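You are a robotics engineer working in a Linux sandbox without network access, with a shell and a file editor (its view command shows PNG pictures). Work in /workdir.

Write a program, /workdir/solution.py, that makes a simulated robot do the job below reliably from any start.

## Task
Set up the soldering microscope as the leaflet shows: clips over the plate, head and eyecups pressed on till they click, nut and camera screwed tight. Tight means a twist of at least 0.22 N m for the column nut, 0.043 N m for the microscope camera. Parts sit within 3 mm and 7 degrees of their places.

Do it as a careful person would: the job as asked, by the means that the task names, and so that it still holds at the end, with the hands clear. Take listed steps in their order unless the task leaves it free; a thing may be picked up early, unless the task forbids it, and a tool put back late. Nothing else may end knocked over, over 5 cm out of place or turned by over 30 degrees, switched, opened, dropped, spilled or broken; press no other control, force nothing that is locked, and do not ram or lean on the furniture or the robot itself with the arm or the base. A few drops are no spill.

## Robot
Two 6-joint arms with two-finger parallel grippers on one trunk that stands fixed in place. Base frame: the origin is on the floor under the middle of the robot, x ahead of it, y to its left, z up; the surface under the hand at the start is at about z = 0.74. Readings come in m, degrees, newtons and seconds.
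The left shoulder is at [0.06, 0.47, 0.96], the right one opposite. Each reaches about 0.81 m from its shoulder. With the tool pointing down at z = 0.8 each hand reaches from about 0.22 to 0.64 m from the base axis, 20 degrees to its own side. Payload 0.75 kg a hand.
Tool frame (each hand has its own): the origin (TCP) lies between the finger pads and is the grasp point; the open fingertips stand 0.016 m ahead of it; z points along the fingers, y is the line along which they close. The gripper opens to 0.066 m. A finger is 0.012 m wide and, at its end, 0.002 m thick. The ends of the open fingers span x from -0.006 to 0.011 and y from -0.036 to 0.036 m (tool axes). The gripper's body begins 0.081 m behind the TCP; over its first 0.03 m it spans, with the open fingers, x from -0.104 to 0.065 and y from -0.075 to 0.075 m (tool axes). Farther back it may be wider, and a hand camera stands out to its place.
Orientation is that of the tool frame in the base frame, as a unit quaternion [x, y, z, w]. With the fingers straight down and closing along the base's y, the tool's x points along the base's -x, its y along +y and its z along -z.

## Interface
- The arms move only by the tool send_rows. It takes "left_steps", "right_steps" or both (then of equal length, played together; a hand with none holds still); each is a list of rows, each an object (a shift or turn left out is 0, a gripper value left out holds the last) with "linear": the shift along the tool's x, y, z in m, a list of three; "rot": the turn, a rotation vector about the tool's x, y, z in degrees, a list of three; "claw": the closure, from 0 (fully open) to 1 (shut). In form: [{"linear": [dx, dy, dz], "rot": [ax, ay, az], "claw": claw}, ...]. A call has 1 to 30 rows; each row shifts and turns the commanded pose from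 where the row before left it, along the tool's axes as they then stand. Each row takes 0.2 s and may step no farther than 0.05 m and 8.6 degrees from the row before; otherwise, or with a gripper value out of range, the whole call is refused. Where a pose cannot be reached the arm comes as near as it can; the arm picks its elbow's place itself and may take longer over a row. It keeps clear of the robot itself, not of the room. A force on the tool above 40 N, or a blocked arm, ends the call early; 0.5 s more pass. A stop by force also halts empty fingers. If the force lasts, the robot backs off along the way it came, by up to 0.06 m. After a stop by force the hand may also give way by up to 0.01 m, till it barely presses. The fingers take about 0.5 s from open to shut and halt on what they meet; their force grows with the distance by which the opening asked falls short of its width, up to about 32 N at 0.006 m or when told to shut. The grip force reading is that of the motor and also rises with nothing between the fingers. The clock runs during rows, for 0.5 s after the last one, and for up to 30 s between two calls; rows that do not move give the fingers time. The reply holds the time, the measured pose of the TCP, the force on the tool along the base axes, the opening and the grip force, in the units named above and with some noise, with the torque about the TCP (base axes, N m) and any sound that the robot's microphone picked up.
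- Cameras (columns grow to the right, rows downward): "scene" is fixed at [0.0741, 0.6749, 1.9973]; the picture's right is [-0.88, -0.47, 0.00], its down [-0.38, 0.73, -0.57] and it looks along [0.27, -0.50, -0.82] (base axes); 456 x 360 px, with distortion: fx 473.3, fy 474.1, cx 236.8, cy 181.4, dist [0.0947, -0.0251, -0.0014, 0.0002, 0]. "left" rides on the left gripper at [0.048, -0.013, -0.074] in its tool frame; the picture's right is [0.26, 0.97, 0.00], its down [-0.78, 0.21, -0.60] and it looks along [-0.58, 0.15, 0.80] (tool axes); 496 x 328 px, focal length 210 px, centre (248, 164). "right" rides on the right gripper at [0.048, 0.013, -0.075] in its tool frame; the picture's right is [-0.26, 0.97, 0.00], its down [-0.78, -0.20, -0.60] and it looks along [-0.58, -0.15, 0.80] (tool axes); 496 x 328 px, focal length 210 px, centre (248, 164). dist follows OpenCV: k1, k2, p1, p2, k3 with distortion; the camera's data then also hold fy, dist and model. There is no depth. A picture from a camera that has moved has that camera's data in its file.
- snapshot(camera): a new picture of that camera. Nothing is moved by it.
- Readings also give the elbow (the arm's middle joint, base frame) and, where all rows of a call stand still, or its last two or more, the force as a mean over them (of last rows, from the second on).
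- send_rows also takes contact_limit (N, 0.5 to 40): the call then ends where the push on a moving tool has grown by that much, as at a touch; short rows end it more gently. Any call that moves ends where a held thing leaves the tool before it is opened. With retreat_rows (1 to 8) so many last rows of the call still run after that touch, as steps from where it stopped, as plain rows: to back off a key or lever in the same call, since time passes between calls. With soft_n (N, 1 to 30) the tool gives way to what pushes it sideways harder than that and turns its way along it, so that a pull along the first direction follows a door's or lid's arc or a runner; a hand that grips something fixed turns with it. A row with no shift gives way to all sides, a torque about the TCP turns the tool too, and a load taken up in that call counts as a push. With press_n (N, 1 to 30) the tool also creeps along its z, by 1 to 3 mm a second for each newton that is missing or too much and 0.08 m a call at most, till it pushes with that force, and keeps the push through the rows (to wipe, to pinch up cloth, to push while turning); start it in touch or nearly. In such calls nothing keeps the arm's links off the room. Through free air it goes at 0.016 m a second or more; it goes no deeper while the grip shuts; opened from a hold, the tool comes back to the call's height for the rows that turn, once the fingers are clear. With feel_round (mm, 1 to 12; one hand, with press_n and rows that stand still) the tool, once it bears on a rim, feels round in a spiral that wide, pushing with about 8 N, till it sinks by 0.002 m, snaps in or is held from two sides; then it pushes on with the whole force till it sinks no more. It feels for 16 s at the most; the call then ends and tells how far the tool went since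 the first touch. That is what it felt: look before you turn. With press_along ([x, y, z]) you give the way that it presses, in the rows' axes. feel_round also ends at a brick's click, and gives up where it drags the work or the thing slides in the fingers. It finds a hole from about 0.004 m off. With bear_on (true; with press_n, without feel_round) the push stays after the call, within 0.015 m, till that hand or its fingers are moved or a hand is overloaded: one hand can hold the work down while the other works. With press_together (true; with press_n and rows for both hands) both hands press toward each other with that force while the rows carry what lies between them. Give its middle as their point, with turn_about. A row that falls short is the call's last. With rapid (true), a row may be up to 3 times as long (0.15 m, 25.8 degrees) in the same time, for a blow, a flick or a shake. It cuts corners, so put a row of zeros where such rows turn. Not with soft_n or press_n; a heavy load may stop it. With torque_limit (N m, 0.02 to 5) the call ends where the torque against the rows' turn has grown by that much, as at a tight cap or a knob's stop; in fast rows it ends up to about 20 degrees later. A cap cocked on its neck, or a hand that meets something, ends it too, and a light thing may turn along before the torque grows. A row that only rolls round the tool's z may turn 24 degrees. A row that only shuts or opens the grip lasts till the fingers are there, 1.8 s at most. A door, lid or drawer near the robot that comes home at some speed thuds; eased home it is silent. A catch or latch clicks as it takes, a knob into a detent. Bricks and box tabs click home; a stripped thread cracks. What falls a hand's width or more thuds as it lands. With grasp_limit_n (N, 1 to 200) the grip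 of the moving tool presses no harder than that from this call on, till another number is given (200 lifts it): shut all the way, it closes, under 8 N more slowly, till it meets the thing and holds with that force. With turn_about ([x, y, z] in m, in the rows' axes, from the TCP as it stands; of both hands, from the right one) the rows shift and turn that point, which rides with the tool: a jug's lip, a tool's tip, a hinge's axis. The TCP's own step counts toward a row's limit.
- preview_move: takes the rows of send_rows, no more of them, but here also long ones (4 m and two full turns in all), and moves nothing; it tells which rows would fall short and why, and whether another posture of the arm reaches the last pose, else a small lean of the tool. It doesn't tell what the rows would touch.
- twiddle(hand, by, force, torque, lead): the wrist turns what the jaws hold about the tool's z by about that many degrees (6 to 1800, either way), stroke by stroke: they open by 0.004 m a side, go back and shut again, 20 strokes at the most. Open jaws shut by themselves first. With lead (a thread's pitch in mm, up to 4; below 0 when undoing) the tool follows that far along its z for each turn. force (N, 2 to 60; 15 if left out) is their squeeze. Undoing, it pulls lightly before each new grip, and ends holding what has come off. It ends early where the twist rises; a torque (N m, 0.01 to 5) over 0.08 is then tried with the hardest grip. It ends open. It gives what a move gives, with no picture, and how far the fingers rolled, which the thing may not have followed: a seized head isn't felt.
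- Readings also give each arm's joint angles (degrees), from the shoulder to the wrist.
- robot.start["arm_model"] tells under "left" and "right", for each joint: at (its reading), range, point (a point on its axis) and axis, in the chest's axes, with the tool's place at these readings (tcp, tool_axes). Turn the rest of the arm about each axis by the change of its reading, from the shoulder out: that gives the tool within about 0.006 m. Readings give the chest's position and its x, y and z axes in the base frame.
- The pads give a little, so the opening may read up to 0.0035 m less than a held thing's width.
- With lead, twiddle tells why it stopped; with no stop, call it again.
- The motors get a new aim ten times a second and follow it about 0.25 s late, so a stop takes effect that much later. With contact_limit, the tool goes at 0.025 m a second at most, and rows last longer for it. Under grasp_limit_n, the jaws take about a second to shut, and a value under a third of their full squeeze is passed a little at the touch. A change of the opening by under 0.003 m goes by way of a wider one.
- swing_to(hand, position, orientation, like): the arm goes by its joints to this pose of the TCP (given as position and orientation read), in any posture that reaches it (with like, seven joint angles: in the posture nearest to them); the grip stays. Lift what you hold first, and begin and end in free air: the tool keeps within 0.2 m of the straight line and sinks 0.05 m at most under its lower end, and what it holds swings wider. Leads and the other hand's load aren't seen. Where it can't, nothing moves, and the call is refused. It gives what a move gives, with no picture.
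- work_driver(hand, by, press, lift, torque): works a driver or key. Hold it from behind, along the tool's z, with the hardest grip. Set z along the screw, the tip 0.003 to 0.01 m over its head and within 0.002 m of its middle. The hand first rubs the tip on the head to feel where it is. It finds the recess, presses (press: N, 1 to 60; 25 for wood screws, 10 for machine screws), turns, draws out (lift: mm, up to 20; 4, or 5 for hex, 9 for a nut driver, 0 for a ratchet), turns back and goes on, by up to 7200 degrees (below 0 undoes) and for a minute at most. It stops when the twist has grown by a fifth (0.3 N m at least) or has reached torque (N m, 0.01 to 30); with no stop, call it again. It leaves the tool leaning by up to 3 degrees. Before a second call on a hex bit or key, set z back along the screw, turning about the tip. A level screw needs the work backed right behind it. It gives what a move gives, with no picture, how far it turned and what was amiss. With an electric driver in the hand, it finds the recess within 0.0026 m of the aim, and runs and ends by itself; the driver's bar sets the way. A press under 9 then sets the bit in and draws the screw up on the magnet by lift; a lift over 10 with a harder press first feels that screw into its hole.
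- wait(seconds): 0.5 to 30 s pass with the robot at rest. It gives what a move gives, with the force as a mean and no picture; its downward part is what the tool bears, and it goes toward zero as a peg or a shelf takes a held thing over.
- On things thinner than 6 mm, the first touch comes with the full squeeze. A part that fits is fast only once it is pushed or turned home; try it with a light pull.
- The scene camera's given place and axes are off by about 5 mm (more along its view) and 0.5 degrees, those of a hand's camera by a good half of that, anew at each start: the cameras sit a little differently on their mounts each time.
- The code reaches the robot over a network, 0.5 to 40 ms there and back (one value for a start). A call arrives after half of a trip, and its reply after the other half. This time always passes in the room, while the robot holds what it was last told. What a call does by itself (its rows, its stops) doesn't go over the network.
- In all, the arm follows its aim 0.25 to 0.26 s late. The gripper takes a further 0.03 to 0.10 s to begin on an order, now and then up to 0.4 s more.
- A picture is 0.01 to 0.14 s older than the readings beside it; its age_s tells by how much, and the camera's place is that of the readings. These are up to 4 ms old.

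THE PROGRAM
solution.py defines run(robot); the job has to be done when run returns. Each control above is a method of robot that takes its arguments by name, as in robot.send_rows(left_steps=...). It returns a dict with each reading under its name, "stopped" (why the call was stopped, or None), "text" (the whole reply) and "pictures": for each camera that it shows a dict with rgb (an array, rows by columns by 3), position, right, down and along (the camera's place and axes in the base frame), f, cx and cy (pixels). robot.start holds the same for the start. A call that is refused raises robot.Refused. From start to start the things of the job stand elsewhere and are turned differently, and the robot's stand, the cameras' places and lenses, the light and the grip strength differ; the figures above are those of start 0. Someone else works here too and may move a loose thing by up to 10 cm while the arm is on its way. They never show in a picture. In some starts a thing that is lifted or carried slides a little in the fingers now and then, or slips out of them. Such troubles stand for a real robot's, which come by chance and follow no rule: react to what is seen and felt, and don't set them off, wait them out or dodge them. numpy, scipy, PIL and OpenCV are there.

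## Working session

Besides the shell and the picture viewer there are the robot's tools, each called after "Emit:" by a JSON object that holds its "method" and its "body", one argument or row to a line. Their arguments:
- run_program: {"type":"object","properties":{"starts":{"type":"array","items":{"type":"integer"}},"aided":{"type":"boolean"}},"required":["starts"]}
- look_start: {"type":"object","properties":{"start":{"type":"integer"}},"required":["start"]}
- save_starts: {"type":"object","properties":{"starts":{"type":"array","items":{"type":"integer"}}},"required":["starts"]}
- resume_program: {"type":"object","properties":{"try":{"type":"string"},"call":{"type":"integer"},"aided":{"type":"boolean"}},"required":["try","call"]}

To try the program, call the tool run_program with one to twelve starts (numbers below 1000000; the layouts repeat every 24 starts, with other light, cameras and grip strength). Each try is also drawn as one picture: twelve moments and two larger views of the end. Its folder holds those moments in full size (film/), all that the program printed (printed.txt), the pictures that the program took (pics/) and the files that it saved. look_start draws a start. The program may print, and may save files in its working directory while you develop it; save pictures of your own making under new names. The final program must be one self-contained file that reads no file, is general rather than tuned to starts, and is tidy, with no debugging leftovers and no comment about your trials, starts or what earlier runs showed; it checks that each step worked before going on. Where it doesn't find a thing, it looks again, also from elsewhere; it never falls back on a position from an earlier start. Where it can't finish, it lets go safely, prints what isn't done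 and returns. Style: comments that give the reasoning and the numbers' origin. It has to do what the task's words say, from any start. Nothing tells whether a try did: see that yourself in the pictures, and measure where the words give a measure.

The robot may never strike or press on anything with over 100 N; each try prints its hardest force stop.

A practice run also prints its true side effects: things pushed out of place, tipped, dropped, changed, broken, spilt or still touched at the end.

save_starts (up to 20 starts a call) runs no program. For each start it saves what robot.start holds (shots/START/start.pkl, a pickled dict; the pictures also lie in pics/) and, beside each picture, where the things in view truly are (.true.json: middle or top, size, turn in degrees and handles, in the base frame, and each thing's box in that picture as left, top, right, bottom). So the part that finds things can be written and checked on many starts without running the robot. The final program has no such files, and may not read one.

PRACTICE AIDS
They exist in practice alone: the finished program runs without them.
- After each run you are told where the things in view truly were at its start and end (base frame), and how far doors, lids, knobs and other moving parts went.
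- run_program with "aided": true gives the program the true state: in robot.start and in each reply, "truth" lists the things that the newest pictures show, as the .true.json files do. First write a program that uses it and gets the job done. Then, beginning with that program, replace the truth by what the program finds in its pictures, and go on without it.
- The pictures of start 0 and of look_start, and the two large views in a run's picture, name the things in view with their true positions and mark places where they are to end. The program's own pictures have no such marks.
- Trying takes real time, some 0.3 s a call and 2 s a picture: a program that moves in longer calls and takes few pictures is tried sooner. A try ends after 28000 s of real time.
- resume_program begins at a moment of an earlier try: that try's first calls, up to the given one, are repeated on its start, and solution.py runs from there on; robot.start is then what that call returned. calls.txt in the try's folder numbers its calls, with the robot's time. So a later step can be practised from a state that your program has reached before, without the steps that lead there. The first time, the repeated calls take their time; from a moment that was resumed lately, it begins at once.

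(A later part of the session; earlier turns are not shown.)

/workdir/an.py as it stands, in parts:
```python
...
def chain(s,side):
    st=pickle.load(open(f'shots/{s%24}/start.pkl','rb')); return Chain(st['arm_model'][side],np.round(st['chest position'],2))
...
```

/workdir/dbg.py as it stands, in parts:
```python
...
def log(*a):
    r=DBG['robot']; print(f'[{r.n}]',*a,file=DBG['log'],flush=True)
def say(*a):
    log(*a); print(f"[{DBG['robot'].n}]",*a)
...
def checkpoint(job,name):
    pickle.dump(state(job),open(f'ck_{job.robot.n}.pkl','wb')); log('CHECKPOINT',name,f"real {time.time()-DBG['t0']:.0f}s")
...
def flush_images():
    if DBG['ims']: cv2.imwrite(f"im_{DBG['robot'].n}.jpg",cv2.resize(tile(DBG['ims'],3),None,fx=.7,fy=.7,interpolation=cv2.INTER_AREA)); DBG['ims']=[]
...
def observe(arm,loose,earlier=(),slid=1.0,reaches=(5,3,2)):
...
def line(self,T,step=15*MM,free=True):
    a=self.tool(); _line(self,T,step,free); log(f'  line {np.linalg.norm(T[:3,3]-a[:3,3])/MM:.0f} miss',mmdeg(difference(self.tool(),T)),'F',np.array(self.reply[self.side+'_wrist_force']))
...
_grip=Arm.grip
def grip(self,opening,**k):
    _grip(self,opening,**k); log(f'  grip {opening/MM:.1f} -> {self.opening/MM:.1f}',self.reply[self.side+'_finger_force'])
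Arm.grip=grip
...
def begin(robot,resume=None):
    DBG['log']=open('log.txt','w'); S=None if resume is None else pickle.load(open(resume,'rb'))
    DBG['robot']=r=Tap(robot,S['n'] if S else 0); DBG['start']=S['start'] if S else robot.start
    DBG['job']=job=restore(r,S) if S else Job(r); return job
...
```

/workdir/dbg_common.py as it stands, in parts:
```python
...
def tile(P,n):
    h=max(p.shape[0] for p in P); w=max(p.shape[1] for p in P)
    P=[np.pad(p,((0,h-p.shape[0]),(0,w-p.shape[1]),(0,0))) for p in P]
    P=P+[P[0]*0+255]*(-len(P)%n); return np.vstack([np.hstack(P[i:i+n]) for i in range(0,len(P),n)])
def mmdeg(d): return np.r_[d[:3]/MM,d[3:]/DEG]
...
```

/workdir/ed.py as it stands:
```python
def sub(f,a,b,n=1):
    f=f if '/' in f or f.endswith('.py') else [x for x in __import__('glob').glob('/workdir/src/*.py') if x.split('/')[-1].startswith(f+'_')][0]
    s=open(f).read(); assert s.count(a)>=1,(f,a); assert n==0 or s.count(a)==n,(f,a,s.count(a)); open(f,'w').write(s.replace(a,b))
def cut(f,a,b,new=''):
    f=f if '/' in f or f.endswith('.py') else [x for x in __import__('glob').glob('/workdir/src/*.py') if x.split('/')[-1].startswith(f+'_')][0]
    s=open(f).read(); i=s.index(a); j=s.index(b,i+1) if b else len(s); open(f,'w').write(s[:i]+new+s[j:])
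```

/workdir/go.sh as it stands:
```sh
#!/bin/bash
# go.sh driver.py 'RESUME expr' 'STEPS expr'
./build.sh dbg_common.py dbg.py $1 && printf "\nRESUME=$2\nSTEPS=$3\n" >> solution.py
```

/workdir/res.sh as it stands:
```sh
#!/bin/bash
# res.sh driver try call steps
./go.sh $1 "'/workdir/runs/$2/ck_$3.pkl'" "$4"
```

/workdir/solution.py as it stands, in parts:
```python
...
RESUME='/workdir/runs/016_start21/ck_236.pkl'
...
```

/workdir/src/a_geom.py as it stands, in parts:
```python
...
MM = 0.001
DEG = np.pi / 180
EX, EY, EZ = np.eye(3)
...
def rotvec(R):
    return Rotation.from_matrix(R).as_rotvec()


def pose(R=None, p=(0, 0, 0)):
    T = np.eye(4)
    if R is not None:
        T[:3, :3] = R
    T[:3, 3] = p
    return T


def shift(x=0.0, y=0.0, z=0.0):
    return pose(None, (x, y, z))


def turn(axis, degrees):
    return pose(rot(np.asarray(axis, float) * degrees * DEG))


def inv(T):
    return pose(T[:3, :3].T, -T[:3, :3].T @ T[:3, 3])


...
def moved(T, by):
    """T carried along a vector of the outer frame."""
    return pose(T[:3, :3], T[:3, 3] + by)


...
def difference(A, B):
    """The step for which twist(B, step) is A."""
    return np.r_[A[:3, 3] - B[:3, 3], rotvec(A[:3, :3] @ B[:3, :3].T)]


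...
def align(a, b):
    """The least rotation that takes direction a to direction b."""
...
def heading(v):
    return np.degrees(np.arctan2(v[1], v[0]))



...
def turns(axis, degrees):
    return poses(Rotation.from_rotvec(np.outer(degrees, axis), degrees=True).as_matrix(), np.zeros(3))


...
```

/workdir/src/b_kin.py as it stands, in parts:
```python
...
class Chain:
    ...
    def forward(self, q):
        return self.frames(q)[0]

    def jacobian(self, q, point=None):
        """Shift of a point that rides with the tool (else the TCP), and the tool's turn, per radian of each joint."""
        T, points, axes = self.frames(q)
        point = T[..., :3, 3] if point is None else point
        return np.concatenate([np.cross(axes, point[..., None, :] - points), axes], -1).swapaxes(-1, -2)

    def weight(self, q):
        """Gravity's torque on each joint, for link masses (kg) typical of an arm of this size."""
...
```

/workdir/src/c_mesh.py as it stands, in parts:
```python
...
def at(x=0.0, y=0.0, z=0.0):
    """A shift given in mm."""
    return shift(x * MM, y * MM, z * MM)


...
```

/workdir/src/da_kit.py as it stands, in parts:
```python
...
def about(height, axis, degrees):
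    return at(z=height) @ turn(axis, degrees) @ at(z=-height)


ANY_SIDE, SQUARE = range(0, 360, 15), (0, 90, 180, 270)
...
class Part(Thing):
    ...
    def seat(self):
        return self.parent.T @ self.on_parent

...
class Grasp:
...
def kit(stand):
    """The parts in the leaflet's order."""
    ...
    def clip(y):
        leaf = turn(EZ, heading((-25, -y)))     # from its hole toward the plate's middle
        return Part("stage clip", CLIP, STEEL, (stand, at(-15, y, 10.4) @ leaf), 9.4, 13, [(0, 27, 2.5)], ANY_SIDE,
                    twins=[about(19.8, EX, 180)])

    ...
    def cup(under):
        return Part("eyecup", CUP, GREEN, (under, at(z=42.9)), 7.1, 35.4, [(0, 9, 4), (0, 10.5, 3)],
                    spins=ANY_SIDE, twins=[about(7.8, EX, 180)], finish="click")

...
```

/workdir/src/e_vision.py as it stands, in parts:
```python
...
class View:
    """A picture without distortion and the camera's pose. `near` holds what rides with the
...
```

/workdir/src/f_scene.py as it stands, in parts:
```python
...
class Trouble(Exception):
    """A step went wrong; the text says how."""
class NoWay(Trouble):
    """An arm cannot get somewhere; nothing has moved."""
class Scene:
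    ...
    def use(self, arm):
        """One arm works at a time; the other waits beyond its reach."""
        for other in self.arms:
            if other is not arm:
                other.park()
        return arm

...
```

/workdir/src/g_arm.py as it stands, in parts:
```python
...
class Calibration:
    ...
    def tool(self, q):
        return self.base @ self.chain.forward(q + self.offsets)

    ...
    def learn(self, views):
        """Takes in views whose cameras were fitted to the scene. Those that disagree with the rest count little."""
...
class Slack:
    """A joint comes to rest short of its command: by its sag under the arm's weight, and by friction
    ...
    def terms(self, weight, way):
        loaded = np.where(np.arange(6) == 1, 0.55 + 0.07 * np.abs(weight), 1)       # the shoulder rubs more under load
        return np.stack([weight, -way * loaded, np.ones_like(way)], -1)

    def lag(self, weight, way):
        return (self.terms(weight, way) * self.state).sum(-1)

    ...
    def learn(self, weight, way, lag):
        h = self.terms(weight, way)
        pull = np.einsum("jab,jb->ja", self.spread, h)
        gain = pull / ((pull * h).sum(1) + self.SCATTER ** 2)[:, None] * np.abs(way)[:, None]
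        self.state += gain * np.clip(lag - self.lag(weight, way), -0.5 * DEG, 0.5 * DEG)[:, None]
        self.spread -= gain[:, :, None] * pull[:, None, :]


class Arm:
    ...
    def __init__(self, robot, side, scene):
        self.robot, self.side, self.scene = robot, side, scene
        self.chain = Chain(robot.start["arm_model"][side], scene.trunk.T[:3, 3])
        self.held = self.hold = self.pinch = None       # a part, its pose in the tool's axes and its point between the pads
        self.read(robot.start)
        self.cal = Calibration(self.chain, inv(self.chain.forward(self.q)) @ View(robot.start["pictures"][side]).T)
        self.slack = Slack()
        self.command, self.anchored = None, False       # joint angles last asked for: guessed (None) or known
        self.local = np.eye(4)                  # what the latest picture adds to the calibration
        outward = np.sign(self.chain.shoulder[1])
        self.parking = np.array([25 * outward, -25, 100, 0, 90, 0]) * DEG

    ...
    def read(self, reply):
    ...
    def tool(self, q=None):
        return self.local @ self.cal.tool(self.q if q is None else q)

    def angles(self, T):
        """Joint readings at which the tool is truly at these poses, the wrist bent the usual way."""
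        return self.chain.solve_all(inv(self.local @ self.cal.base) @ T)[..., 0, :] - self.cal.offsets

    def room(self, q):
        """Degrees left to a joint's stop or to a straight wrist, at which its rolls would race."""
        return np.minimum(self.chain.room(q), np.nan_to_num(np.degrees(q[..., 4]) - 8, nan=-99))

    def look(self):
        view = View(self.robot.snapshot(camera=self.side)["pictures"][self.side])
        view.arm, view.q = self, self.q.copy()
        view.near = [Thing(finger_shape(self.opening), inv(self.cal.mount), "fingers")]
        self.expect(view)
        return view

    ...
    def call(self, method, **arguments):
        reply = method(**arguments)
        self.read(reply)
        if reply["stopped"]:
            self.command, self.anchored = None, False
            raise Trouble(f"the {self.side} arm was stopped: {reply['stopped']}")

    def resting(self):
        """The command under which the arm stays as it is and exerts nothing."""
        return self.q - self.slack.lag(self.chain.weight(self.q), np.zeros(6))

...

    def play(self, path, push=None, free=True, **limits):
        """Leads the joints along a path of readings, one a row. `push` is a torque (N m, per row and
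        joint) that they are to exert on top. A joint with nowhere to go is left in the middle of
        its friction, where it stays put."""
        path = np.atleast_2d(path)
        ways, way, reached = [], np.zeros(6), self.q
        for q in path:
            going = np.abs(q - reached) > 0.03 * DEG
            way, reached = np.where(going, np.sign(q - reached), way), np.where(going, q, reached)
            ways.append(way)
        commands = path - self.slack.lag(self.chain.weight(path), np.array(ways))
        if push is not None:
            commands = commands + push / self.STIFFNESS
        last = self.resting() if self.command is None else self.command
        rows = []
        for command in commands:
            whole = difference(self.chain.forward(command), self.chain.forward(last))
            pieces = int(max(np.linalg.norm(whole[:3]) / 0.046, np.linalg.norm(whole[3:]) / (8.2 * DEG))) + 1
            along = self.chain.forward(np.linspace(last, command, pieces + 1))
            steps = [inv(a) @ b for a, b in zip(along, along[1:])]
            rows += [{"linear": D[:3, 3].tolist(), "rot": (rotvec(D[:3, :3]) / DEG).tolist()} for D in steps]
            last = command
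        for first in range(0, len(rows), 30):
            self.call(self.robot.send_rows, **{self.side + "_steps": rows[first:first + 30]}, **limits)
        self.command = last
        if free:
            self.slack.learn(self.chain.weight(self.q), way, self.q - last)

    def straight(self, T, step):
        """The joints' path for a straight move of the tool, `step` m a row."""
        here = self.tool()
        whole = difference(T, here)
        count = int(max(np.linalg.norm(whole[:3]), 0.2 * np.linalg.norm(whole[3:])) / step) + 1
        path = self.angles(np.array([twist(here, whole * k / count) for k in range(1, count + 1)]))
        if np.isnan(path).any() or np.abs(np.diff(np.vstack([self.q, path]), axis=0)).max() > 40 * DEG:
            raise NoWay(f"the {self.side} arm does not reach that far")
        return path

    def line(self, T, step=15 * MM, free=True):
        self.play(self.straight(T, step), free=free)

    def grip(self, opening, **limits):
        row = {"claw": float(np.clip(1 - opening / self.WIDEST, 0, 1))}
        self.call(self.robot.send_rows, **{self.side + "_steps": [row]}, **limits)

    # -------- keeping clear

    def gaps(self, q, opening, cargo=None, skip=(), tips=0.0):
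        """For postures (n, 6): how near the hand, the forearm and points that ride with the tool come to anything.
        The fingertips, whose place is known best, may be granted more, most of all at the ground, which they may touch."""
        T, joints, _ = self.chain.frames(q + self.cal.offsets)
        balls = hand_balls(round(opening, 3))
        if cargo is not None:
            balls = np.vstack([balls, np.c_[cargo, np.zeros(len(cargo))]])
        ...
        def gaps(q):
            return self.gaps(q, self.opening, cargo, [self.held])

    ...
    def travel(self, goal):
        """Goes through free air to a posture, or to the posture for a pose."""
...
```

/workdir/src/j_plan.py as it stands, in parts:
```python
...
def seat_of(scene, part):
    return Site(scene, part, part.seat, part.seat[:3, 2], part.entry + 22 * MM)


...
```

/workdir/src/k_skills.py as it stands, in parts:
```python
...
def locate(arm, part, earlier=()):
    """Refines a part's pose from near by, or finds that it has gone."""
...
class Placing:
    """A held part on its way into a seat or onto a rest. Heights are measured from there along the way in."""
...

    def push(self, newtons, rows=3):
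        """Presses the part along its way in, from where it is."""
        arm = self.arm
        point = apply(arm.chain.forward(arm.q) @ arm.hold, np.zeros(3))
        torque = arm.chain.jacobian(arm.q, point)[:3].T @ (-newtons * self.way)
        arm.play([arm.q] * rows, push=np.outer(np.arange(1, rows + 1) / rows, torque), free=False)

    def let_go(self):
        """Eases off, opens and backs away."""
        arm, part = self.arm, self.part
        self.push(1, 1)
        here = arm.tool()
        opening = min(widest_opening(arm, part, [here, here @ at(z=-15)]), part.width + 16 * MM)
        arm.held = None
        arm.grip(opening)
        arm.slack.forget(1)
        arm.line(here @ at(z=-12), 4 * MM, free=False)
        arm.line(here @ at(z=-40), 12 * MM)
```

View /workdir/v/a.png

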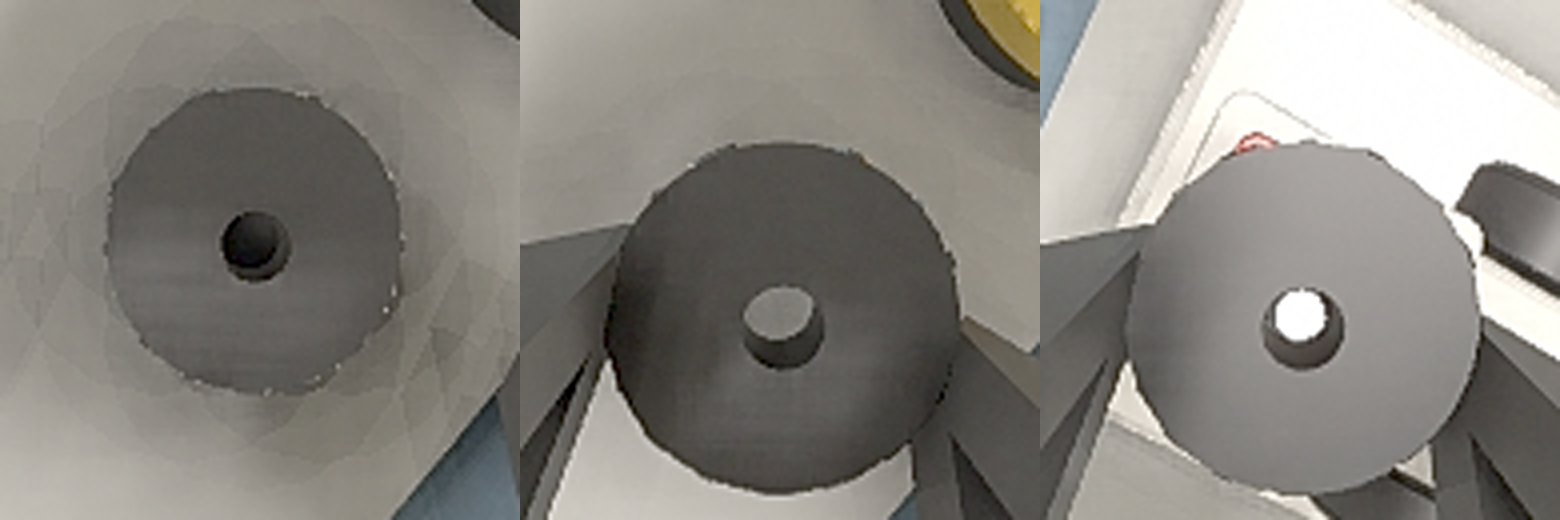

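```bash
cd /workdir && python - <<'E'
from ed import *
cut('k','    def push(self','    def let_go','''    def torque(self, q, newtons):
        """What the joints must exert to press the part along its way in."""
        point = (self.arm.chain.forward(q) @ self.arm.hold)[..., :3, 3]
        return -newtons * self.way @ self.arm.chain.jacobian(q, point)[..., :3, :]

    def push(self, newtons, rows=3):
        """Presses the part along its way in, from where it is."""
        q = self.arm.q
        self.arm.play([q] * rows, push=np.outer(np.arange(1, rows + 1) / rows, self.torque(q, newtons)), free=False)

    def stir(self, newtons, radius, spin=0.0, turns=2):
        """Presses while the hand circles about the aim and twists to and fro; the soft arm lets the seat guide the part."""
        u = np.arange(1, 7 * turns + 2) / (7 * turns + 1)
        swell, angle = np.minimum(1, 2.5 * np.sin(np.pi * u)), 2 * np.pi * turns * u
        path = self.arm.angles(np.array([self.tool(self.height, k * radius * np.array([np.cos(a), np.sin(a)]), k * spin * np.sin(1.5 * a))
                                         for k, a in zip(swell, angle)]))
        if np.isnan(path).any():
            raise NoWay(f"the {self.arm.side} arm does not reach that far")
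        self.arm.play(path, push=self.torque(path, newtons), free=False)

''')
E
cat > x4.py <<'E'
def run(robot):
    job=begin(robot,RESUME); sc=job.scene; p=job.kit[6]; arm=sc.arms[0]
    try:
        S=seat_of(sc,p); S.variants=(inv(p.seat)@p.T)[None].copy(); S.variants[0]=turn(EZ,heading(S.variants[0][:3,0]))
        P=Placing(arm,S,True)
        def st(n): say(n,f'h {P.height/MM:.1f}',mmdeg(difference(p.T,P.goal)),np.array(arm.reply['left_wrist_force']),arm.reply['left_moment'])
        st('start')
        for F,r in ((4,2),(6,4),(8,6)):
            P.stir(F,r*MM); st(f'stir {F} {r}')
        sp=np.arange(-180,181,10); q=arm.angles(np.array([P.tool(P.height,spin=s) for s in sp])); say(sp[arm.room(q)>5], arm.q/DEG)
        for a,b in ((0,10),(10,-10),(-10,-30)):
            path=arm.angles(np.array([P.tool(P.height,spin=s) for s in np.linspace(a,b,6)[1:]])); arm.play(path,push=P.torque(path,5),free=False); st(f'turn {b}')
        checkpoint(job,'turned')
        arm.line(moved(arm.tool(),.006*EZ),2*MM,free=False); st('pull')
    except Exception: say(traceback.format_exc()[-900:])
    flush_images()
E
./res.sh x4.py 017_start21 255 '[]'
```

```text
2053 solution.py
```

Emit:
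{"method": "resume_program", "body": {
  "try": "017_start21",
  "call": 255
}}

```text
start 21: the program ran to its end; ended at 459 s after 7 calls; force stops 0; side effects: mi nut is still touched; picture: runs/018_start21/film.png
truly, at the start (base frame, m): stage plate middle [0.271, 0.173, 0.753], turned -123.0 degrees; stage clip middle [0.38, 0.428, 0.745], turned 129.0 degrees; stage clip middle [0.341, 0.346, 0.753], turned -174.0 degrees; long spacer middle [0.441, 0.306, 0.785], turned 88.0 degrees; focus arm middle [0.444, 0.236, 0.773], turned -90.0 degrees; red collar middle [0.362, 0.12, 0.754], turned 84.0 degrees; ring light middle [0.501, 0.404, 0.759], turned 5.0 degrees; zoom body middle [0.579, -0.038, 0.785], turned 63.0 degrees; eyepiece middle [0.394, -0.205, 0.773], turned 71.0 degrees; eyepiece middle [0.317, -0.453, 0.765], turned -30.0 degrees; camera adapter middle [0.312, -0.267, 0.776], turned -132.0 degrees; column nut middle [0.492, 0.336, 0.756], turned -90.0 degrees; microscope head middle [0.394, -0.4, 0.781], turned 94.0 degrees; eyecup middle [0.589, 0.046, 0.748], turned -127.0 degrees; eyecup middle [0.497, -0.384, 0.754], turned -78.0 degrees; microscope camera middle [0.607, -0.118, 0.761], turned -96.0 degrees
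truly, at the end (base frame, m): stage plate middle [0.352, 0.001, 0.773], turned -148.0 degrees; stage clip middle [0.38, 0.428, 0.745], turned 129.0 degrees; long spacer middle [0.458, 0.002, 0.819], turned 90.0 degrees; focus arm middle [0.399, 0.002, 0.881], turned -90.0 degrees; ring light middle [0.501, 0.404, 0.759], turned 5.0 degrees; zoom body middle [0.579, -0.038, 0.785], turned 63.0 degrees; eyepiece middle [0.394, -0.205, 0.773], turned 71.0 degrees; eyepiece middle [0.317, -0.453, 0.765], turned -30.0 degrees; camera adapter middle [0.312, -0.267, 0.776], turned -132.0 degrees; column nut middle [0.457, 0.002, 0.935], turned 51.0 degrees; microscope head middle [0.394, -0.4, 0.781], turned 94.0 degrees; eyecup middle [0.589, 0.046, 0.748], turned -127.0 degrees; eyecup middle [0.497, -0.384, 0.754], turned -78.0 degrees; microscope camera middle [0.607, -0.118, 0.761], turned -96.0 degrees; microscope stand middle [0.392, 0.001, 0.84], turned -90.0 degrees; microscope board middle [0.392, 0.001, 0.751], turned -90.0 degrees
[255] start h 13.1 [ 1.2 -0.5 13.1 -1.  -0.2 -0. ] [ 11.5 -11.8   2.8] [0.22, 0.1, 0.01]
[256] stir 4 2 h 8.0 [-0.2  0.7  8.   0.6  0.5  0.5] [-6.5  8.4 -1.7] [-0.34, -0.07, 0.13]
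[257] stir 6 4 h 7.6 [-0.   0.7  7.6  0.2 -0.1  0.5] [-4.3  5.9  6.6] [-0.22, 0.37, -0.04]
[258] stir 8 6 h 7.3 [ 0.5  1.6  7.3  0.8 -0.1  0.6] [-4.9  6.3  6.4] [-0.54, 0.24, -0.02]
[258] [-30 -20 -10   0  10  40  50  60  70] [ -47.8   42.5   48.7   -5.2   71.4 -149.1]
[259] turn 10 h 7.2 [ 0.5  1.8  7.2  0.8 -1.1  5.8] [ 13.1 -12.3   5.1] [-0.02, 0.59, -0.91]
[260] turn -10 h 6.9 [ 0.6  1.6  6.9  0.6 -0.3 -9.9] [-9.5  9.3  4. ] [-0.2, -0.23, 0.06]
[261] turn -30 h 6.7 [  0.7   1.6   6.7   1.1  -0.2 -29.6] [-10.3   9.2   2.6] [-0.24, 0.01, 0.12]
[262] pull h 6.7 [  0.7   1.7   6.7   1.7   0.1 -29.8] [ 11.1 -10.5   6.1] [0.34, 0.05, -0.08]
```

```bash
cd /workdir && ls runs | tail -4 && cat runs/018_start21/log.txt | cut -c1-200 && tail -8 runs/018_start21/calls.txt && ls runs/018_start21 && cat src/k_skills.py | sed -n 108,200p
```

```text
015_start21
016_start21
017_start21
018_start21
[255] start h 13.1 [ 1.2 -0.5 13.1 -1.  -0.2 -0. ] [ 11.5 -11.8   2.8] [0.22, 0.1, 0.01]
[256] stir 4 2 h 8.0 [-0.2  0.7  8.   0.6  0.5  0.5] [-6.5  8.4 -1.7] [-0.34, -0.07, 0.13]
[257] stir 6 4 h 7.6 [-0.   0.7  7.6  0.2 -0.1  0.5] [-4.3  5.9  6.6] [-0.22, 0.37, -0.04]
[258] stir 8 6 h 7.3 [ 0.5  1.6  7.3  0.8 -0.1  0.6] [-4.9  6.3  6.4] [-0.54, 0.24, -0.02]
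[258] [-30 -20 -10   0  10  40  50  60  70] [ -47.8   42.5   48.7   -5.2   71.4 -149.1]
[259] turn 10 h 7.2 [ 0.5  1.8  7.2  0.8 -1.1  5.8] [ 13.1 -12.3   5.1] [-0.02, 0.59, -0.91]
[260] turn -10 h 6.9 [ 0.6  1.6  6.9  0.6 -0.3 -9.9] [-9.5  9.3  4. ] [-0.2, -0.23, 0.06]
[261] turn -30 h 6.7 [  0.7   1.6   6.7   1.1  -0.2 -29.6] [-10.3   9.2   2.6] [-0.24, 0.01, 0.12]
[261] CHECKPOINT turned real 69s
[262]   line 6 miss [ 0.1 -0.1 -5.9  0.7  0.2 -0.3] F [ 11.1 -10.5   6.1]
[262] pull h 6.7 [  0.7   1.7   6.7   1.7   0.1 -29.8] [ 11.1 -10.5   6.1] [0.34, 0.05, -0.08]
255 440.9 s snapshot
256 445.8 s send_rows
257 449.3 s send_rows
258 452.8 s send_rows
259 454.4 s send_rows
260 455.9 s send_rows
261 457.4 s send_rows
262 458.8 s send_rows
calls.txt
ck_261.pkl
film
film.png
log.txt
pics
printed.txt
solution.py
# ---------------------------------------------------------------- putting it in its place

class Placing:
    """A held part on its way into a seat or onto a rest. Heights are measured from there along the way in."""

    def __init__(self, arm, site, final):
        self.arm, self.part, self.site, self.final = arm, arm.held, site, final
        self.parent = self.part.parent if final else arm.scene.stand
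        self.entry = site.run - 22 * MM
        costs = site.rate(arm, site.T @ site.variants @ inv(arm.hold), margin=0)
        if costs.min() == np.inf:
            raise NoWay(f"as it is held, the {self.part.name} cannot be put there")
        self.on_parent = inv(self.parent.T) @ site.T @ site.variants[costs.argmin()]
        self.way_on_parent = self.parent.T[:3, :3].T @ site.way

    @property
    def goal(self):
        return self.parent.T @ self.on_parent

    @property
    def way(self):
        return self.parent.T[:3, :3] @ self.way_on_parent

    @property
    def height(self):
        return (self.part.T[:3, 3] - self.goal[:3, 3]) @ self.way

    def tool(self, height, aside=(0, 0), spin=0):
        return moved(self.goal @ shift(*aside) @ turn(EZ, spin), height * self.way) @ inv(self.arm.hold)

    def look(self, slid):
        loose = {} if self.parent is self.arm.scene.stand else {self.parent: information(self.parent.T, 0.8, 1.0)}
        check_hold(self.arm, loose, slid)

    def approach(self):
        self.arm.travel(self.tool(self.entry + 22 * MM))
        self.look(1.5)
        self.arm.line(self.tool(self.entry + 9 * MM), 5 * MM)
        self.look(0.5)

    def enter(self):
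        """Lowers the part past the seat's mouth; where it lands on the rim, it is lifted and aimed anew."""
        arm = self.arm
        for attempt in range(8):
            aside = 0.8 * MM * (attempt > 1) * np.array([np.cos(2.4 * attempt), np.sin(2.4 * attempt)])
            arm.line(self.tool(self.entry + 3.5 * MM, aside), 2.5 * MM)
            arm.line(self.tool(self.entry - 5.5 * MM, aside), 2 * MM, free=False)
            if self.height < max(self.entry - 2.8 * MM, 1.2 * MM):
                return
            arm.line(self.tool(self.entry + 9 * MM), 4 * MM, free=False)
            self.look(1)
        raise Trouble(f"the {self.part.name} does not go in")

    def lower(self):
        arm = self.arm
        if self.height > 12 * MM:
            arm.line(self.tool(6 * MM), 8 * MM, free=False)
        arm.line(self.tool(-3 * MM), 3 * MM, free=False)

    def torque(self, q, newtons):
        """What the joints must exert to press the part along its way in."""
        point = (self.arm.chain.forward(q) @ self.arm.hold)[..., :3, 3]
        return -newtons * self.way @ self.arm.chain.jacobian(q, point)[..., :3, :]

    def push(self, newtons, rows=3):
        """Presses the part along its way in, from where it is."""
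        q = self.arm.q
        self.arm.play([q] * rows, push=np.outer(np.arange(1, rows + 1) / rows, self.torque(q, newtons)), free=False)

    def stir(self, newtons, radius, spin=0.0, turns=2):
        """Presses while the hand circles about the aim and twists to and fro; the soft arm lets the seat guide the part."""
        u = np.arange(1, 7 * turns + 2) / (7 * turns + 1)
        swell, angle = np.minimum(1, 2.5 * np.sin(np.pi * u)), 2 * np.pi * turns * u
        path = self.arm.angles(np.array([self.tool(self.height, k * radius * np.array([np.cos(a), np.sin(a)]), k * spin * np.sin(1.5 * a))
                                         for k, a in zip(swell, angle)]))
        if np.isnan(path).any():
            raise NoWay(f"the {self.arm.side} arm does not reach that far")
        self.arm.play(path, push=self.torque(path, newtons), free=False)

    def let_go(self):
        """Eases off, opens and backs away."""
        arm, part = self.arm, self.part
        self.push(1, 1)
        here = arm.tool()
        opening = min(widest_opening(arm, part, [here, here @ at(z=-15)]), part.width + 16 * MM)
        arm.held = None
        arm.grip(opening)
        arm.slack.forget(1)
        arm.line(here @ at(z=-12), 4 * MM, free=False)
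        arm.line(here @ at(z=-40), 12 * MM)
```

```bash
cd /workdir && cat > src/l_screw.py <<'E'


# ---------------------------------------------------------------- screwing

class Stroke:
    """The longest clockwise sweep that a hand can make about a part's axis. The arms seldom reach the
    top of the microscope with an upright hand, so the hand leans and goes round on a cone."""

    def __init__(self, scene, part):
        self.scene, self.part = scene, part
        axis = part.seat[:3, 2]
        self.frame = pose(align(part.T[:3, 2], axis) @ part.T[:3, :3], part.T[:3, 3])
        angles, best = np.arange(360, -360, -5), 0
        for arm, grasp in itertools.product(scene.arms, part.grasps):
            if abs(grasp.lean) > 40 or (grasp.pinch != part.grasps[0].pinch).any():
                continue
            tools = self.frame @ turns(EZ, angles[:72]) @ grasp.T
            q = arm.angles(np.array([tools, tools @ at(z=-40), shift(z=-9 * MM) @ tools]))
            good = arm.room(q).min(0) > 7
            good[good] = arm.gaps(q[2, good], part.width + 18 * MM, skip=[part, part.parent]) > 3 * MM
            good, q = np.tile(good, 2), np.tile(q[0], (2, 1))
            first = 0
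            for k in range(1, len(angles)):
                if not (good[k - 1] and good[k]) or np.abs(q[k] - q[k - 1]).max() > 20 * DEG:
                    first = k
                length = min(angles[first] - angles[k], 200)
                length = length if part.round or length < 100 else 100 + (length >= 190) * 90
                merit = length / (1 + abs(grasp.lean) / 25)
                if merit > best and length >= (40 if part.round else 100):
                    best, self.arm, self.grasp, self.first, self.last = merit, arm, grasp, angles[k] + length, angles[k]
        if not best:
            raise NoWay(f"no hand can turn the {part.name}")
E
cat > x4.py <<'E'
def run(robot):
    job=begin(robot,RESUME); sc=job.scene; p=job.kit[6]; arm=sc.arms[0]
    try:
        S=seat_of(sc,p); S.variants=turn(EZ,heading((inv(p.seat)@p.T)[:3,0]))[None]
        P=Placing(arm,S,True); P.let_go(); locate(arm,p); checkpoint(job,'nut released')
        st=Stroke(sc,p); say(st.arm.side,st.grasp.lean,st.first,st.last); arm=sc.use(st.arm)
        F=st.frame.copy(); F[:2,3]=p.seat[:2,3]; G=st.grasp.T
        def tool(a): return F@turn(EZ,a)@G
        def tau(): return np.array(arm.reply[arm.side+'_moment'])@arm.tool()[:3,2]
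        def hh(): return ((arm.tool()@inv(G))[2,3]-p.seat[2,3])/MM
        arm.travel(tool(st.first)@at(z=-40)); locate(arm,p); F[:3,3]=p.T[:3,3]; say('h seen',(p.T[2,3]-p.seat[2,3])/MM); F[:2,3]=p.seat[:2,3]
        arm.line(tool(st.first)@at(z=-10),8*MM); arm.line(tool(st.first),4*MM)
        for k in range(8):
            arm.grip(0,grasp_limit_n=10); h0=hh(); F[2,3]=p.seat[2,3]+h0*MM; out=[]
            A=np.linspace(st.first,st.last,4)
            for a,b in zip(A,A[1:]):
                path=arm.angles(np.array([tool(x) for x in np.linspace(a,b,int((a-b)/8)+2)[1:]]))
                arm.play(path,push=-2*EZ@arm.chain.jacobian(path)[:,:3],free=False); out.append(f'{hh():.1f}/{tau():.2f}'); F[2,3]=p.seat[2,3]+hh()*MM
            say(k,f'w {arm.opening/MM:.1f} f {arm.reply["left_finger_force"]} h0 {h0:.1f}',*out)
            arm.grip(p.width+12*MM); v,f=observe(arm,{}); T=[x for x in job.robot.truth if 'nut' in x['name']]; say(T and (T[0]['centre'],T[0]['yaw']))
            checkpoint(job,'stroke')
            path=arm.angles(np.array([tool(x) for x in np.linspace(st.last,st.first,int((st.first-st.last)/8)+2)[1:]])); arm.play(path)
    except Exception: say(traceback.format_exc()[-900:])
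    flush_images()
E
./res.sh x4.py 018_start21 261 '[]'
```

```text
2093 solution.py
```

Emit:
{"method": "resume_program", "body": {
  "try": "018_start21",
  "call": 261,
  "aided": true
}}

```text
start 21: the program ran to its end; ended at 523 s after 40 calls; force stops 0; side effects: mi collar is still touched; mi nut is still touched; picture: runs/019_start21/film.png
truly, at the start (base frame, m): stage plate middle [0.271, 0.173, 0.753], turned -123.0 degrees; stage clip middle [0.38, 0.428, 0.745], turned 129.0 degrees; stage clip middle [0.341, 0.346, 0.753], turned -174.0 degrees; long spacer middle [0.441, 0.306, 0.785], turned 88.0 degrees; focus arm middle [0.444, 0.236, 0.773], turned -90.0 degrees; red collar middle [0.362, 0.12, 0.754], turned 84.0 degrees; ring light middle [0.501, 0.404, 0.759], turned 5.0 degrees; zoom body middle [0.579, -0.038, 0.785], turned 63.0 degrees; eyepiece middle [0.394, -0.205, 0.773], turned 71.0 degrees; eyepiece middle [0.317, -0.453, 0.765], turned -30.0 degrees; camera adapter middle [0.312, -0.267, 0.776], turned -132.0 degrees; column nut middle [0.492, 0.336, 0.756], turned -90.0 degrees; microscope head middle [0.394, -0.4, 0.781], turned 94.0 degrees; eyecup middle [0.589, 0.046, 0.748], turned -127.0 degrees; eyecup middle [0.497, -0.384, 0.754], turned -78.0 degrees; microscope camera middle [0.607, -0.118, 0.761], turned -96.0 degrees
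truly, at the end (base frame, m): stage plate middle [0.352, 0.002, 0.773], turned -148.0 degrees; stage clip middle [0.38, 0.428, 0.745], turned 129.0 degrees; long spacer middle [0.458, 0.002, 0.819], turned 90.0 degrees; focus arm middle [0.4, 0.002, 0.882], turned -90.0 degrees; red collar middle [0.457, 0.002, 0.913], turned 91.0 degrees; ring light middle [0.501, 0.404, 0.759], turned 5.0 degrees; zoom body middle [0.579, -0.038, 0.785], turned 63.0 degrees; eyepiece middle [0.394, -0.205, 0.773], turned 71.0 degrees; eyepiece middle [0.317, -0.453, 0.765], turned -30.0 degrees; camera adapter middle [0.312, -0.267, 0.776], turned -132.0 degrees; column nut middle [0.457, 0.002, 0.933], turned -109.0 degrees; microscope head middle [0.394, -0.4, 0.781], turned 94.0 degrees; eyecup middle [0.589, 0.046, 0.748], turned -127.0 degrees; eyecup middle [0.497, -0.384, 0.754], turned -78.0 degrees; microscope camera middle [0.607, -0.118, 0.761], turned -96.0 degrees; microscope stand middle [0.392, 0.002, 0.84], turned -90.0 degrees
[266] left 30 295 175
[268] h seen 8.669221695187245
[274] 0 w 37.4 f 8.9 h0 3.3 2.9/0.05 2.9/0.02 2.4/-0.01
[276] ([0.457, 0.002, 0.935], -70.0)
[281] 1 w 36.7 f 9.0 h0 1.0 0.9/0.11 0.5/0.01 -0.0/-0.04
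[283] ([0.457, 0.002, 0.934], 172.0)
[288] 2 w 34.8 f 9.7 h0 1.1 0.8/0.10 0.8/-0.01 0.6/-0.06
[290] ([0.458, 0.002, 0.934], 49.0)
[295] 3 w 36.9 f 8.9 h0 1.0 0.8/0.00 0.6/0.02 0.3/-0.00
[297] ([0.457, 0.002, 0.933], -74.0)
[301] Traceback (most recent call last):
  File "solution.py", line 2087, in run
    arm.play(path,push=-2*EZ@arm.chain.jacobian(path)[:,:3],free=False); out.append(f'{hh():.1f}/{tau():.2f}'); F[2,3]=p.seat[2,3]+hh()*MM
    ~~~~~~~~^^^^^^^^^^^^^^^^^^^^^^^^^^^^^^^^^^^^^^^^^^^^^^^^^^^^^^^^^^^
  File "solution.py", line 1068, in play
    self.call(self.robot.send_rows, **{self.side + "_steps": rows[first:first + 30]}, **limits)
    ~~~~~~~~~^^^^^^^^^^^^^^^^^^^^^^^^^^^^^^^^^^^^^^^^^^^^^^^^^^^^^^^^^^^^^^^^^^^^^^^^^^^^^^^^^^
  File "solution.py", line 1031, in call
    raise Trouble(f"the {self.side} arm was stopped: {reply['stopped']}")
<run_path>.Trouble: the left arm was stopped: stopped in row 6 (left hand): the held thing left the tool; the commanded pose is now the measured one
```

```bash
cd /workdir && cut -c1-200 runs/019_start21/log.txt | head -30
```

```text
[263]   grip 53.4 -> 53.4 0.0
[264]   line 14 miss [ 1.2 -0.2  2.3 -0.1 -0.5  0.1] F [ 6.1 -5.7 -3.5]
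[265]   line 26 miss [ 0.1  0.7  1.6  0.  -0.4  0. ] F [ 2.2 -3.  -3. ]
[266] look local [-0.  -0.3 -0.   0.  -0.  -0. ] | column nut 0.85/107 d[-0.7 -1.9  1.7 -4.9  1.5  0.4] truth-me [-0.1  0.5 -0.3] tilt 0/4
[266] CHECKPOINT nut released real 36s
[266] left 30 295 175
[268] look local [-0.1 -0.1 -0.1 -0.  -0.   0. ] | column nut 0.73/129 d[-0.2  0.5  0.2  3.3 -0.4 -0.5] truth-me [ 0.2  0.5 -0.5] tilt 0/1
[268] h seen 8.669221695187245
[269]   line 32 miss [-1.4 -0.4 -0.2 -0.4  0.2  0.3] F [-1.9  3.8  1.9]
[270]   line 11 miss [ 0.3  0.7  0.3 -0.2  0.3  0.3] F [-2.5  4.5  1.6]
[271]   grip 0.0 -> 37.4 8.9
[274] 0 w 37.4 f 8.9 h0 3.3 2.9/0.05 2.9/0.02 2.4/-0.01
[275]   grip 49.4 -> 49.5 0.0
[276] look local [-0.2 -0.1 -0.   0.   0.   0. ]
[276] ([0.457, 0.002, 0.935], -70.0)
[276] CHECKPOINT stroke real 55s
[278]   grip 0.0 -> 36.7 9.5
[281] 1 w 36.7 f 9.0 h0 1.0 0.9/0.11 0.5/0.01 -0.0/-0.04
[282]   grip 49.4 -> 49.7 0.0
[283] look local [-0.  -0.2 -0.   0.  -0.1  0. ]
[283] ([0.457, 0.002, 0.934], 172.0)
[283] CHECKPOINT stroke real 71s
[285]   grip 0.0 -> 34.4 7.9
[288] 2 w 34.8 f 9.7 h0 1.1 0.8/0.10 0.8/-0.01 0.6/-0.06
[289]   grip 49.4 -> 49.5 0.0
[290] look local [-0.2 -0.2  0.  -0.  -0.   0.1]
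[290] ([0.458, 0.002, 0.934], 49.0)
[290] CHECKPOINT stroke real 85s
[292]   grip 0.0 -> 37.0 9.2
[295] 3 w 36.9 f 8.9 h0 1.0 0.8/0.00 0.6/0.02 0.3/-0.00
```

```bash
cd /workdir && python - <<'E'
from ed import *
sub('da','[(0, 9, 4), (0, 10.5, 3)],\n               spins=ANY_SIDE, flip=about(8.35','[(0, 10.5, 3.5), (0, 12, 2.5)],\n               spins=ANY_SIDE, flip=about(8.35')
sub('dbg.py',"""    _grip(self,opening,**k); log(f'  grip {opening/MM:.1f} -> {self.opening/MM:.1f}',self.reply[self.side+'_finger_force'])""","""    a=self.tool(); _grip(self,opening,**k); log(f'  grip {opening/MM:.1f} -> {self.opening/MM:.1f}',self.reply[self.side+'_finger_force'],mmdeg(difference(self.tool(),a)))""")
E
cat > x4.py <<'E'
def run(robot):
    job=begin(robot,RESUME); sc=job.scene; p=job.kit[6]; arm=sc.arms[0]
    try:
        st=Stroke(sc,p); say(st.arm.side,st.grasp.lean,st.first,st.last); arm=sc.use(st.arm)
        F=st.frame.copy(); F[:2,3]=p.seat[:2,3]; G=st.grasp.T
        def tool(a): return F@turn(EZ,a)@G
        def tau(): return np.array(arm.reply[arm.side+'_moment'])@arm.tool()[:3,2]
        def hh(): return ((arm.tool()@inv(G))[2,3]-p.seat[2,3])/MM
        arm.travel(tool(st.first)@at(z=-40)); locate(arm,p); F[:3,3]=p.T[:3,3]; say('h seen',(p.T[2,3]-p.seat[2,3])/MM); F[:2,3]=p.seat[:2,3]
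        arm.line(tool(st.first)@at(z=-10),8*MM); arm.line(tool(st.first),4*MM)
        for k in range(16):
            ha=hh(); arm.grip(0,grasp_limit_n=10); h0=hh(); out=[]
            if k==0: say(job.robot.last['text'][:200])
            A=np.linspace(st.first,st.last,4 if k>7 else 2)
            for a,b in zip(A,A[1:]):
                F[2,3]=max(F[2,3]-1.8*MM*(a-b)/360,p.seat[2,3])
                path=arm.angles(np.array([tool(x) for x in np.linspace(a,b,int((a-b)/8)+2)[1:]]))
                arm.play(path,free=False); out.append(f'{hh():.1f}/{tau():.2f}/{arm.opening/MM:.1f}')
            tq=tau()
            arm.grip(p.width+12*MM); v,f=observe(arm,{}); T=[x for x in job.robot.truth if 'nut' in x['name']]
            say(k,f'aim {(F[2,3]-p.seat[2,3])/MM:.1f} {ha:.1f} h0 {h0:.1f}',*out,T and (T[0]['centre'],T[0]['yaw']))
            path=arm.angles(np.array([tool(x) for x in np.linspace(st.last,st.first,int((st.first-st.last)/8)+2)[1:]])); arm.play(path)
            checkpoint(job,'stroke')
            if abs(tq)>.2: break
    except Exception: say(traceback.format_exc()[-300:])
    flush_images()
E
./res.sh x4.py 019_start21 266 '[]'
```

```text
2095 solution.py
```

Emit:
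{"method": "resume_program", "body": {
  "try": "019_start21",
  "call": 266,
  "aided": true
}}

```text
start 21: the program ran to its end; ended at 647 s after 100 calls; force stops 0; side effects: none; picture: runs/020_start21/film.png
truly, at the start (base frame, m): stage plate middle [0.271, 0.173, 0.753], turned -123.0 degrees; stage clip middle [0.38, 0.428, 0.745], turned 129.0 degrees; stage clip middle [0.341, 0.346, 0.753], turned -174.0 degrees; long spacer middle [0.441, 0.306, 0.785], turned 88.0 degrees; focus arm middle [0.444, 0.236, 0.773], turned -90.0 degrees; red collar middle [0.362, 0.12, 0.754], turned 84.0 degrees; ring light middle [0.501, 0.404, 0.759], turned 5.0 degrees; zoom body middle [0.579, -0.038, 0.785], turned 63.0 degrees; eyepiece middle [0.394, -0.205, 0.773], turned 71.0 degrees; eyepiece middle [0.317, -0.453, 0.765], turned -30.0 degrees; camera adapter middle [0.312, -0.267, 0.776], turned -132.0 degrees; column nut middle [0.492, 0.336, 0.756], turned -90.0 degrees; microscope head middle [0.394, -0.4, 0.781], turned 94.0 degrees; eyecup middle [0.589, 0.046, 0.748], turned -127.0 degrees; eyecup middle [0.497, -0.384, 0.754], turned -78.0 degrees; microscope camera middle [0.607, -0.118, 0.761], turned -96.0 degrees
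truly, at the end (base frame, m): stage plate middle [0.352, 0.001, 0.773], turned -148.0 degrees; stage clip middle [0.38, 0.428, 0.745], turned 129.0 degrees; stage clip middle [0.37, 0.035, 0.776], turned -25.0 degrees; long spacer middle [0.458, 0.001, 0.819], turned 90.0 degrees; focus arm middle [0.4, 0.001, 0.881], turned -90.0 degrees; red collar middle [0.457, 0.001, 0.913], turned 90.0 degrees; ring light middle [0.501, 0.404, 0.758], turned 5.0 degrees; zoom body middle [0.579, -0.038, 0.785], turned 63.0 degrees; eyepiece middle [0.317, -0.453, 0.765], turned -30.0 degrees; camera adapter middle [0.312, -0.267, 0.776], turned -132.0 degrees; column nut middle [0.458, 0.002, 0.928], turned -58.0 degrees; microscope head middle [0.394, -0.401, 0.781], turned 94.0 degrees; eyecup middle [0.589, 0.046, 0.748], turned -127.0 degrees; eyecup middle [0.497, -0.384, 0.754], turned -78.0 degrees; microscope camera middle [0.607, -0.118, 0.761], turned -96.0 degrees; microscope stand middle [0.393, 0.001, 0.84], turned -90.0 degrees
[266] left 30 295 175
[268] h seen 8.791972767219546
[271] t: 472.2
left_position: [0.4531, 0.0019, 0.9414]
left_orientation: [-0.071, 0.964, 0.039, 0.253]
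left_wrist_force: [-7.8, 13.7, -1.6]
left_mean force: [-6.23, 10.65, -1.21]
left_moment: [-0.17, -0.2, 
[274] 0 aim 8.2 6.2 h0 -0.1 0.2/0.00/37.5 ([0.457, 0.002, 0.935], -68.0)
[279] 1 aim 7.6 9.8 h0 10.5 9.6/0.01/34.7 ([0.458, 0.002, 0.934], -177.0)
[284] 2 aim 7.0 8.6 h0 8.6 8.2/0.04/36.7 ([0.458, 0.002, 0.934], 58.0)
[289] 3 aim 6.4 8.3 h0 8.3 8.1/0.03/37.5 ([0.458, 0.002, 0.933], -62.0)
[294] 4 aim 5.8 7.3 h0 1.9 2.0/0.00/34.9 ([0.458, 0.002, 0.933], -176.0)
[299] 5 aim 5.2 6.9 h0 5.9 5.5/0.07/37.1 ([0.458, 0.002, 0.932], 62.0)
[304] 6 aim 4.6 5.8 h0 6.3 6.0/0.06/37.3 ([0.458, 0.002, 0.932], -59.0)
[309] 7 aim 4.0 5.0 h0 2.3 2.3/-0.00/34.5 ([0.458, 0.002, 0.932], -177.0)
[316] 8 aim 3.4 4.5 h0 5.1 4.9/0.02/36.9 4.8/0.05/36.9 4.7/0.03/36.9 ([0.458, 0.002, 0.931], 61.0)
[323] 9 aim 2.8 3.9 h0 4.6 4.4/0.01/37.1 4.3/0.04/37.1 4.3/0.07/37.1 ([0.458, 0.001, 0.931], -59.0)
[330] 10 aim 2.2 3.7 h0 4.2 3.8/0.10/34.8 3.6/0.05/34.7 3.6/0.02/34.7 ([0.458, 0.001, 0.93], -177.0)
[337] 11 aim 1.6 2.8 h0 3.3 3.0/0.04/37.1 3.0/0.05/37.1 2.7/0.04/37.1 ([0.458, 0.001, 0.93], 62.0)
[344] 12 aim 1.0 2.2 h0 2.7 2.3/0.01/37.1 2.3/0.09/37.1 2.3/0.06/37.1 ([0.458, 0.001, 0.93], -59.0)
[351] 13 aim 0.4 2.1 h0 1.8 1.6/0.09/35.0 1.8/0.06/34.6 1.6/0.01/34.6 ([0.458, 0.001, 0.929], -178.0)
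[358] 14 aim 0.0 1.3 h0 2.0 1.8/-0.00/36.8 1.7/0.07/36.8 1.6/-0.01/36.8 ([0.458, 0.001, 0.929], 61.0)
[365] 15 aim 0.0 1.6 h0 1.9 1.7/-0.00/37.6 1.9/0.06/37.6 1.7/-0.00/37.6 ([0.458, 0.002, 0.928], -58.0)
```

```bash
cd /workdir && cut -c1-200 runs/020_start21/log.txt | grep -E "grip|line" | head -12; ls runs/020_start21
```

```text
[269]   line 32 miss [ 0.5  0.2  2.1 -0.3  0.1  0.2] F [ 0.1 -1.5  3.6]
[270]   line 12 miss [-0.2  0.2 -2.6  0.1  0.2 -0.2] F [-8.3 14.3 -2.5]
[271]   grip 0.0 -> 37.5 8.9 [ 0.1  0.5 -6.3  0.4  0.1  0.3]
[273]   grip 49.4 -> 49.2 0.0 [ 0.6 -2.   6.7 -1.  -0.2 -0.5]
[276]   grip 0.0 -> 37.1 8.9 [ 0.4  2.1  0.7  0.5 -0.1  0.7]
[278]   grip 49.4 -> 49.6 0.1 [ 2.   1.5 -0.1  0.1 -0.1 -0. ]
[281]   grip 0.0 -> 36.5 7.9 [ 1.8  1.3 -0.1  0.7 -0.3  0.6]
[283]   grip 49.4 -> 49.5 0.0 [ 1.8  0.6 -0.9  0.   0.2  0.1]
[286]   grip 0.0 -> 37.5 9.5 [ 0.4  1.5 -0.   0.6  0.   0.6]
[288]   grip 49.4 -> 49.3 0.0 [ 0.4  0.2 -0.2  0.2  0.  -0.4]
[291]   grip 0.0 -> 35.9 8.2 [ 1.1  1.  -5.4  0.5  0.4  0.3]
[293]   grip 49.4 -> 49.6 0.1 [ 0.7  0.7  1.9 -0.2  0.  -0.1]
calls.txt
ck_275.pkl
ck_280.pkl
ck_285.pkl
ck_290.pkl
ck_295.pkl
ck_300.pkl
ck_305.pkl
ck_310.pkl
ck_317.pkl
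ck_324.pkl
ck_331.pkl
ck_338.pkl
ck_345.pkl
ck_352.pkl
ck_359.pkl
ck_366.pkl
film
film.png
im_309.jpg
im_366.jpg
log.txt
obs.pkl
pics
printed.txt
solution.py
```

```bash
cd /workdir && python - <<'E'
from ed import *
cut('g','    def play(self','    def straight','''    def rows_to(self, commands):
        """The rows that take the command through these joint angles."""
        last, rows = self.resting() if self.command is None else self.command, []
        for command in commands:
            whole = difference(self.chain.forward(command), self.chain.forward(last))
            pieces = int(max(np.linalg.norm(whole[:3]) / 0.046, np.linalg.norm(whole[3:]) / (8.2 * DEG))) + 1
            along = self.chain.forward(np.linspace(last, command, pieces + 1))
            steps = [inv(a) @ b for a, b in zip(along, along[1:])]
            rows += [{"linear": D[:3, 3].tolist(), "rot": (rotvec(D[:3, :3]) / DEG).tolist()} for D in steps]
            last = command
        self.command = last
        return rows

    def send(self, rows, **limits):
        for first in range(0, len(rows), 30):
            self.call(self.robot.send_rows, **{self.side + "_steps": rows[first:first + 30]}, **limits)

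    def play(self, path, push=None, free=True, **limits):
        """Leads the joints along a path of readings, one a row. `push` is a torque (N m, per row and
        joint) that they are to exert on top. A joint with less far to go than its scatter is left in
        the middle of its friction, where it stays put."""
        path = np.atleast_2d(path)
        ways, way, reached = [], np.zeros(6), self.q
        for q in path:
            going = np.abs(q - reached) > 0.6 * Slack.SCATTER
            way, reached = np.where(going, np.sign(q - reached), way), np.where(going, q, reached)
            ways.append(way)
        commands = path - self.slack.lag(self.chain.weight(path), np.array(ways))
        if push is not None:
            commands = commands + push / self.STIFFNESS
        self.send(self.rows_to(commands), **limits)
        if free:
            self.slack.learn(self.chain.weight(self.q), way, self.q - self.command)

''')
cut('g','    def grip(self','    # -------- keeping clear','''    def grip(self, opening, newtons=200):
        """Sets the fingers; the joints are eased first, or the jolt would set them sliding."""
        claw = float(np.clip(1 - opening / self.WIDEST, 0, 1))
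        self.send(self.rows_to([self.resting()]) + [{"claw": claw}], grasp_limit_n=newtons)

''')
sub('g','''            self.command, self.anchored = None, False
            raise Trouble(f"the {self.side} arm was stopped''','''            self.command, self.anchored = self.q, False         # a stop sets the command to the measured pose
            raise Trouble(f"the {self.side} arm was stopped''')
sub('g','''        view = View(self.robot.snapshot(camera=self.side)["pictures"][self.side])
''','''        self.read(self.robot.snapshot(camera=self.side))
        view = View(self.reply["pictures"][self.side])
''')
sub('x4.py',"arm.grip(0,grasp_limit_n=10)","arm.grip(0,newtons=10)")
sub('x4.py',"if k==0: say(job.robot.last['text'][:200])","pass")
sub('x4.py',"4 if k>7 else 2","5")
sub('x4.py',"        arm.travel(tool(st.first)@at(z=-40)); locate(arm,p); F[:3,3]=p.T[:3,3]; say('h seen',(p.T[2,3]-p.seat[2,3])/MM); F[:2,3]=p.seat[:2,3]\n        arm.line(tool(st.first)@at(z=-10),8*MM); arm.line(tool(st.first),4*MM)\n","        F[2,3]=p.seat[2,3]+MM\n")
sub('x4.py',"-1.8*MM*(a-b)/360,p.seat[2,3])","-1.25*MM*(a-b)/360,p.seat[2,3])")
sub('x4.py',"range(16)","range(6)")
sub('x4.py',"            if abs(tq)>.2: break\n","")
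E
./res.sh x4.py 020_start21 366 '[]'
```

```text
2101 solution.py
```

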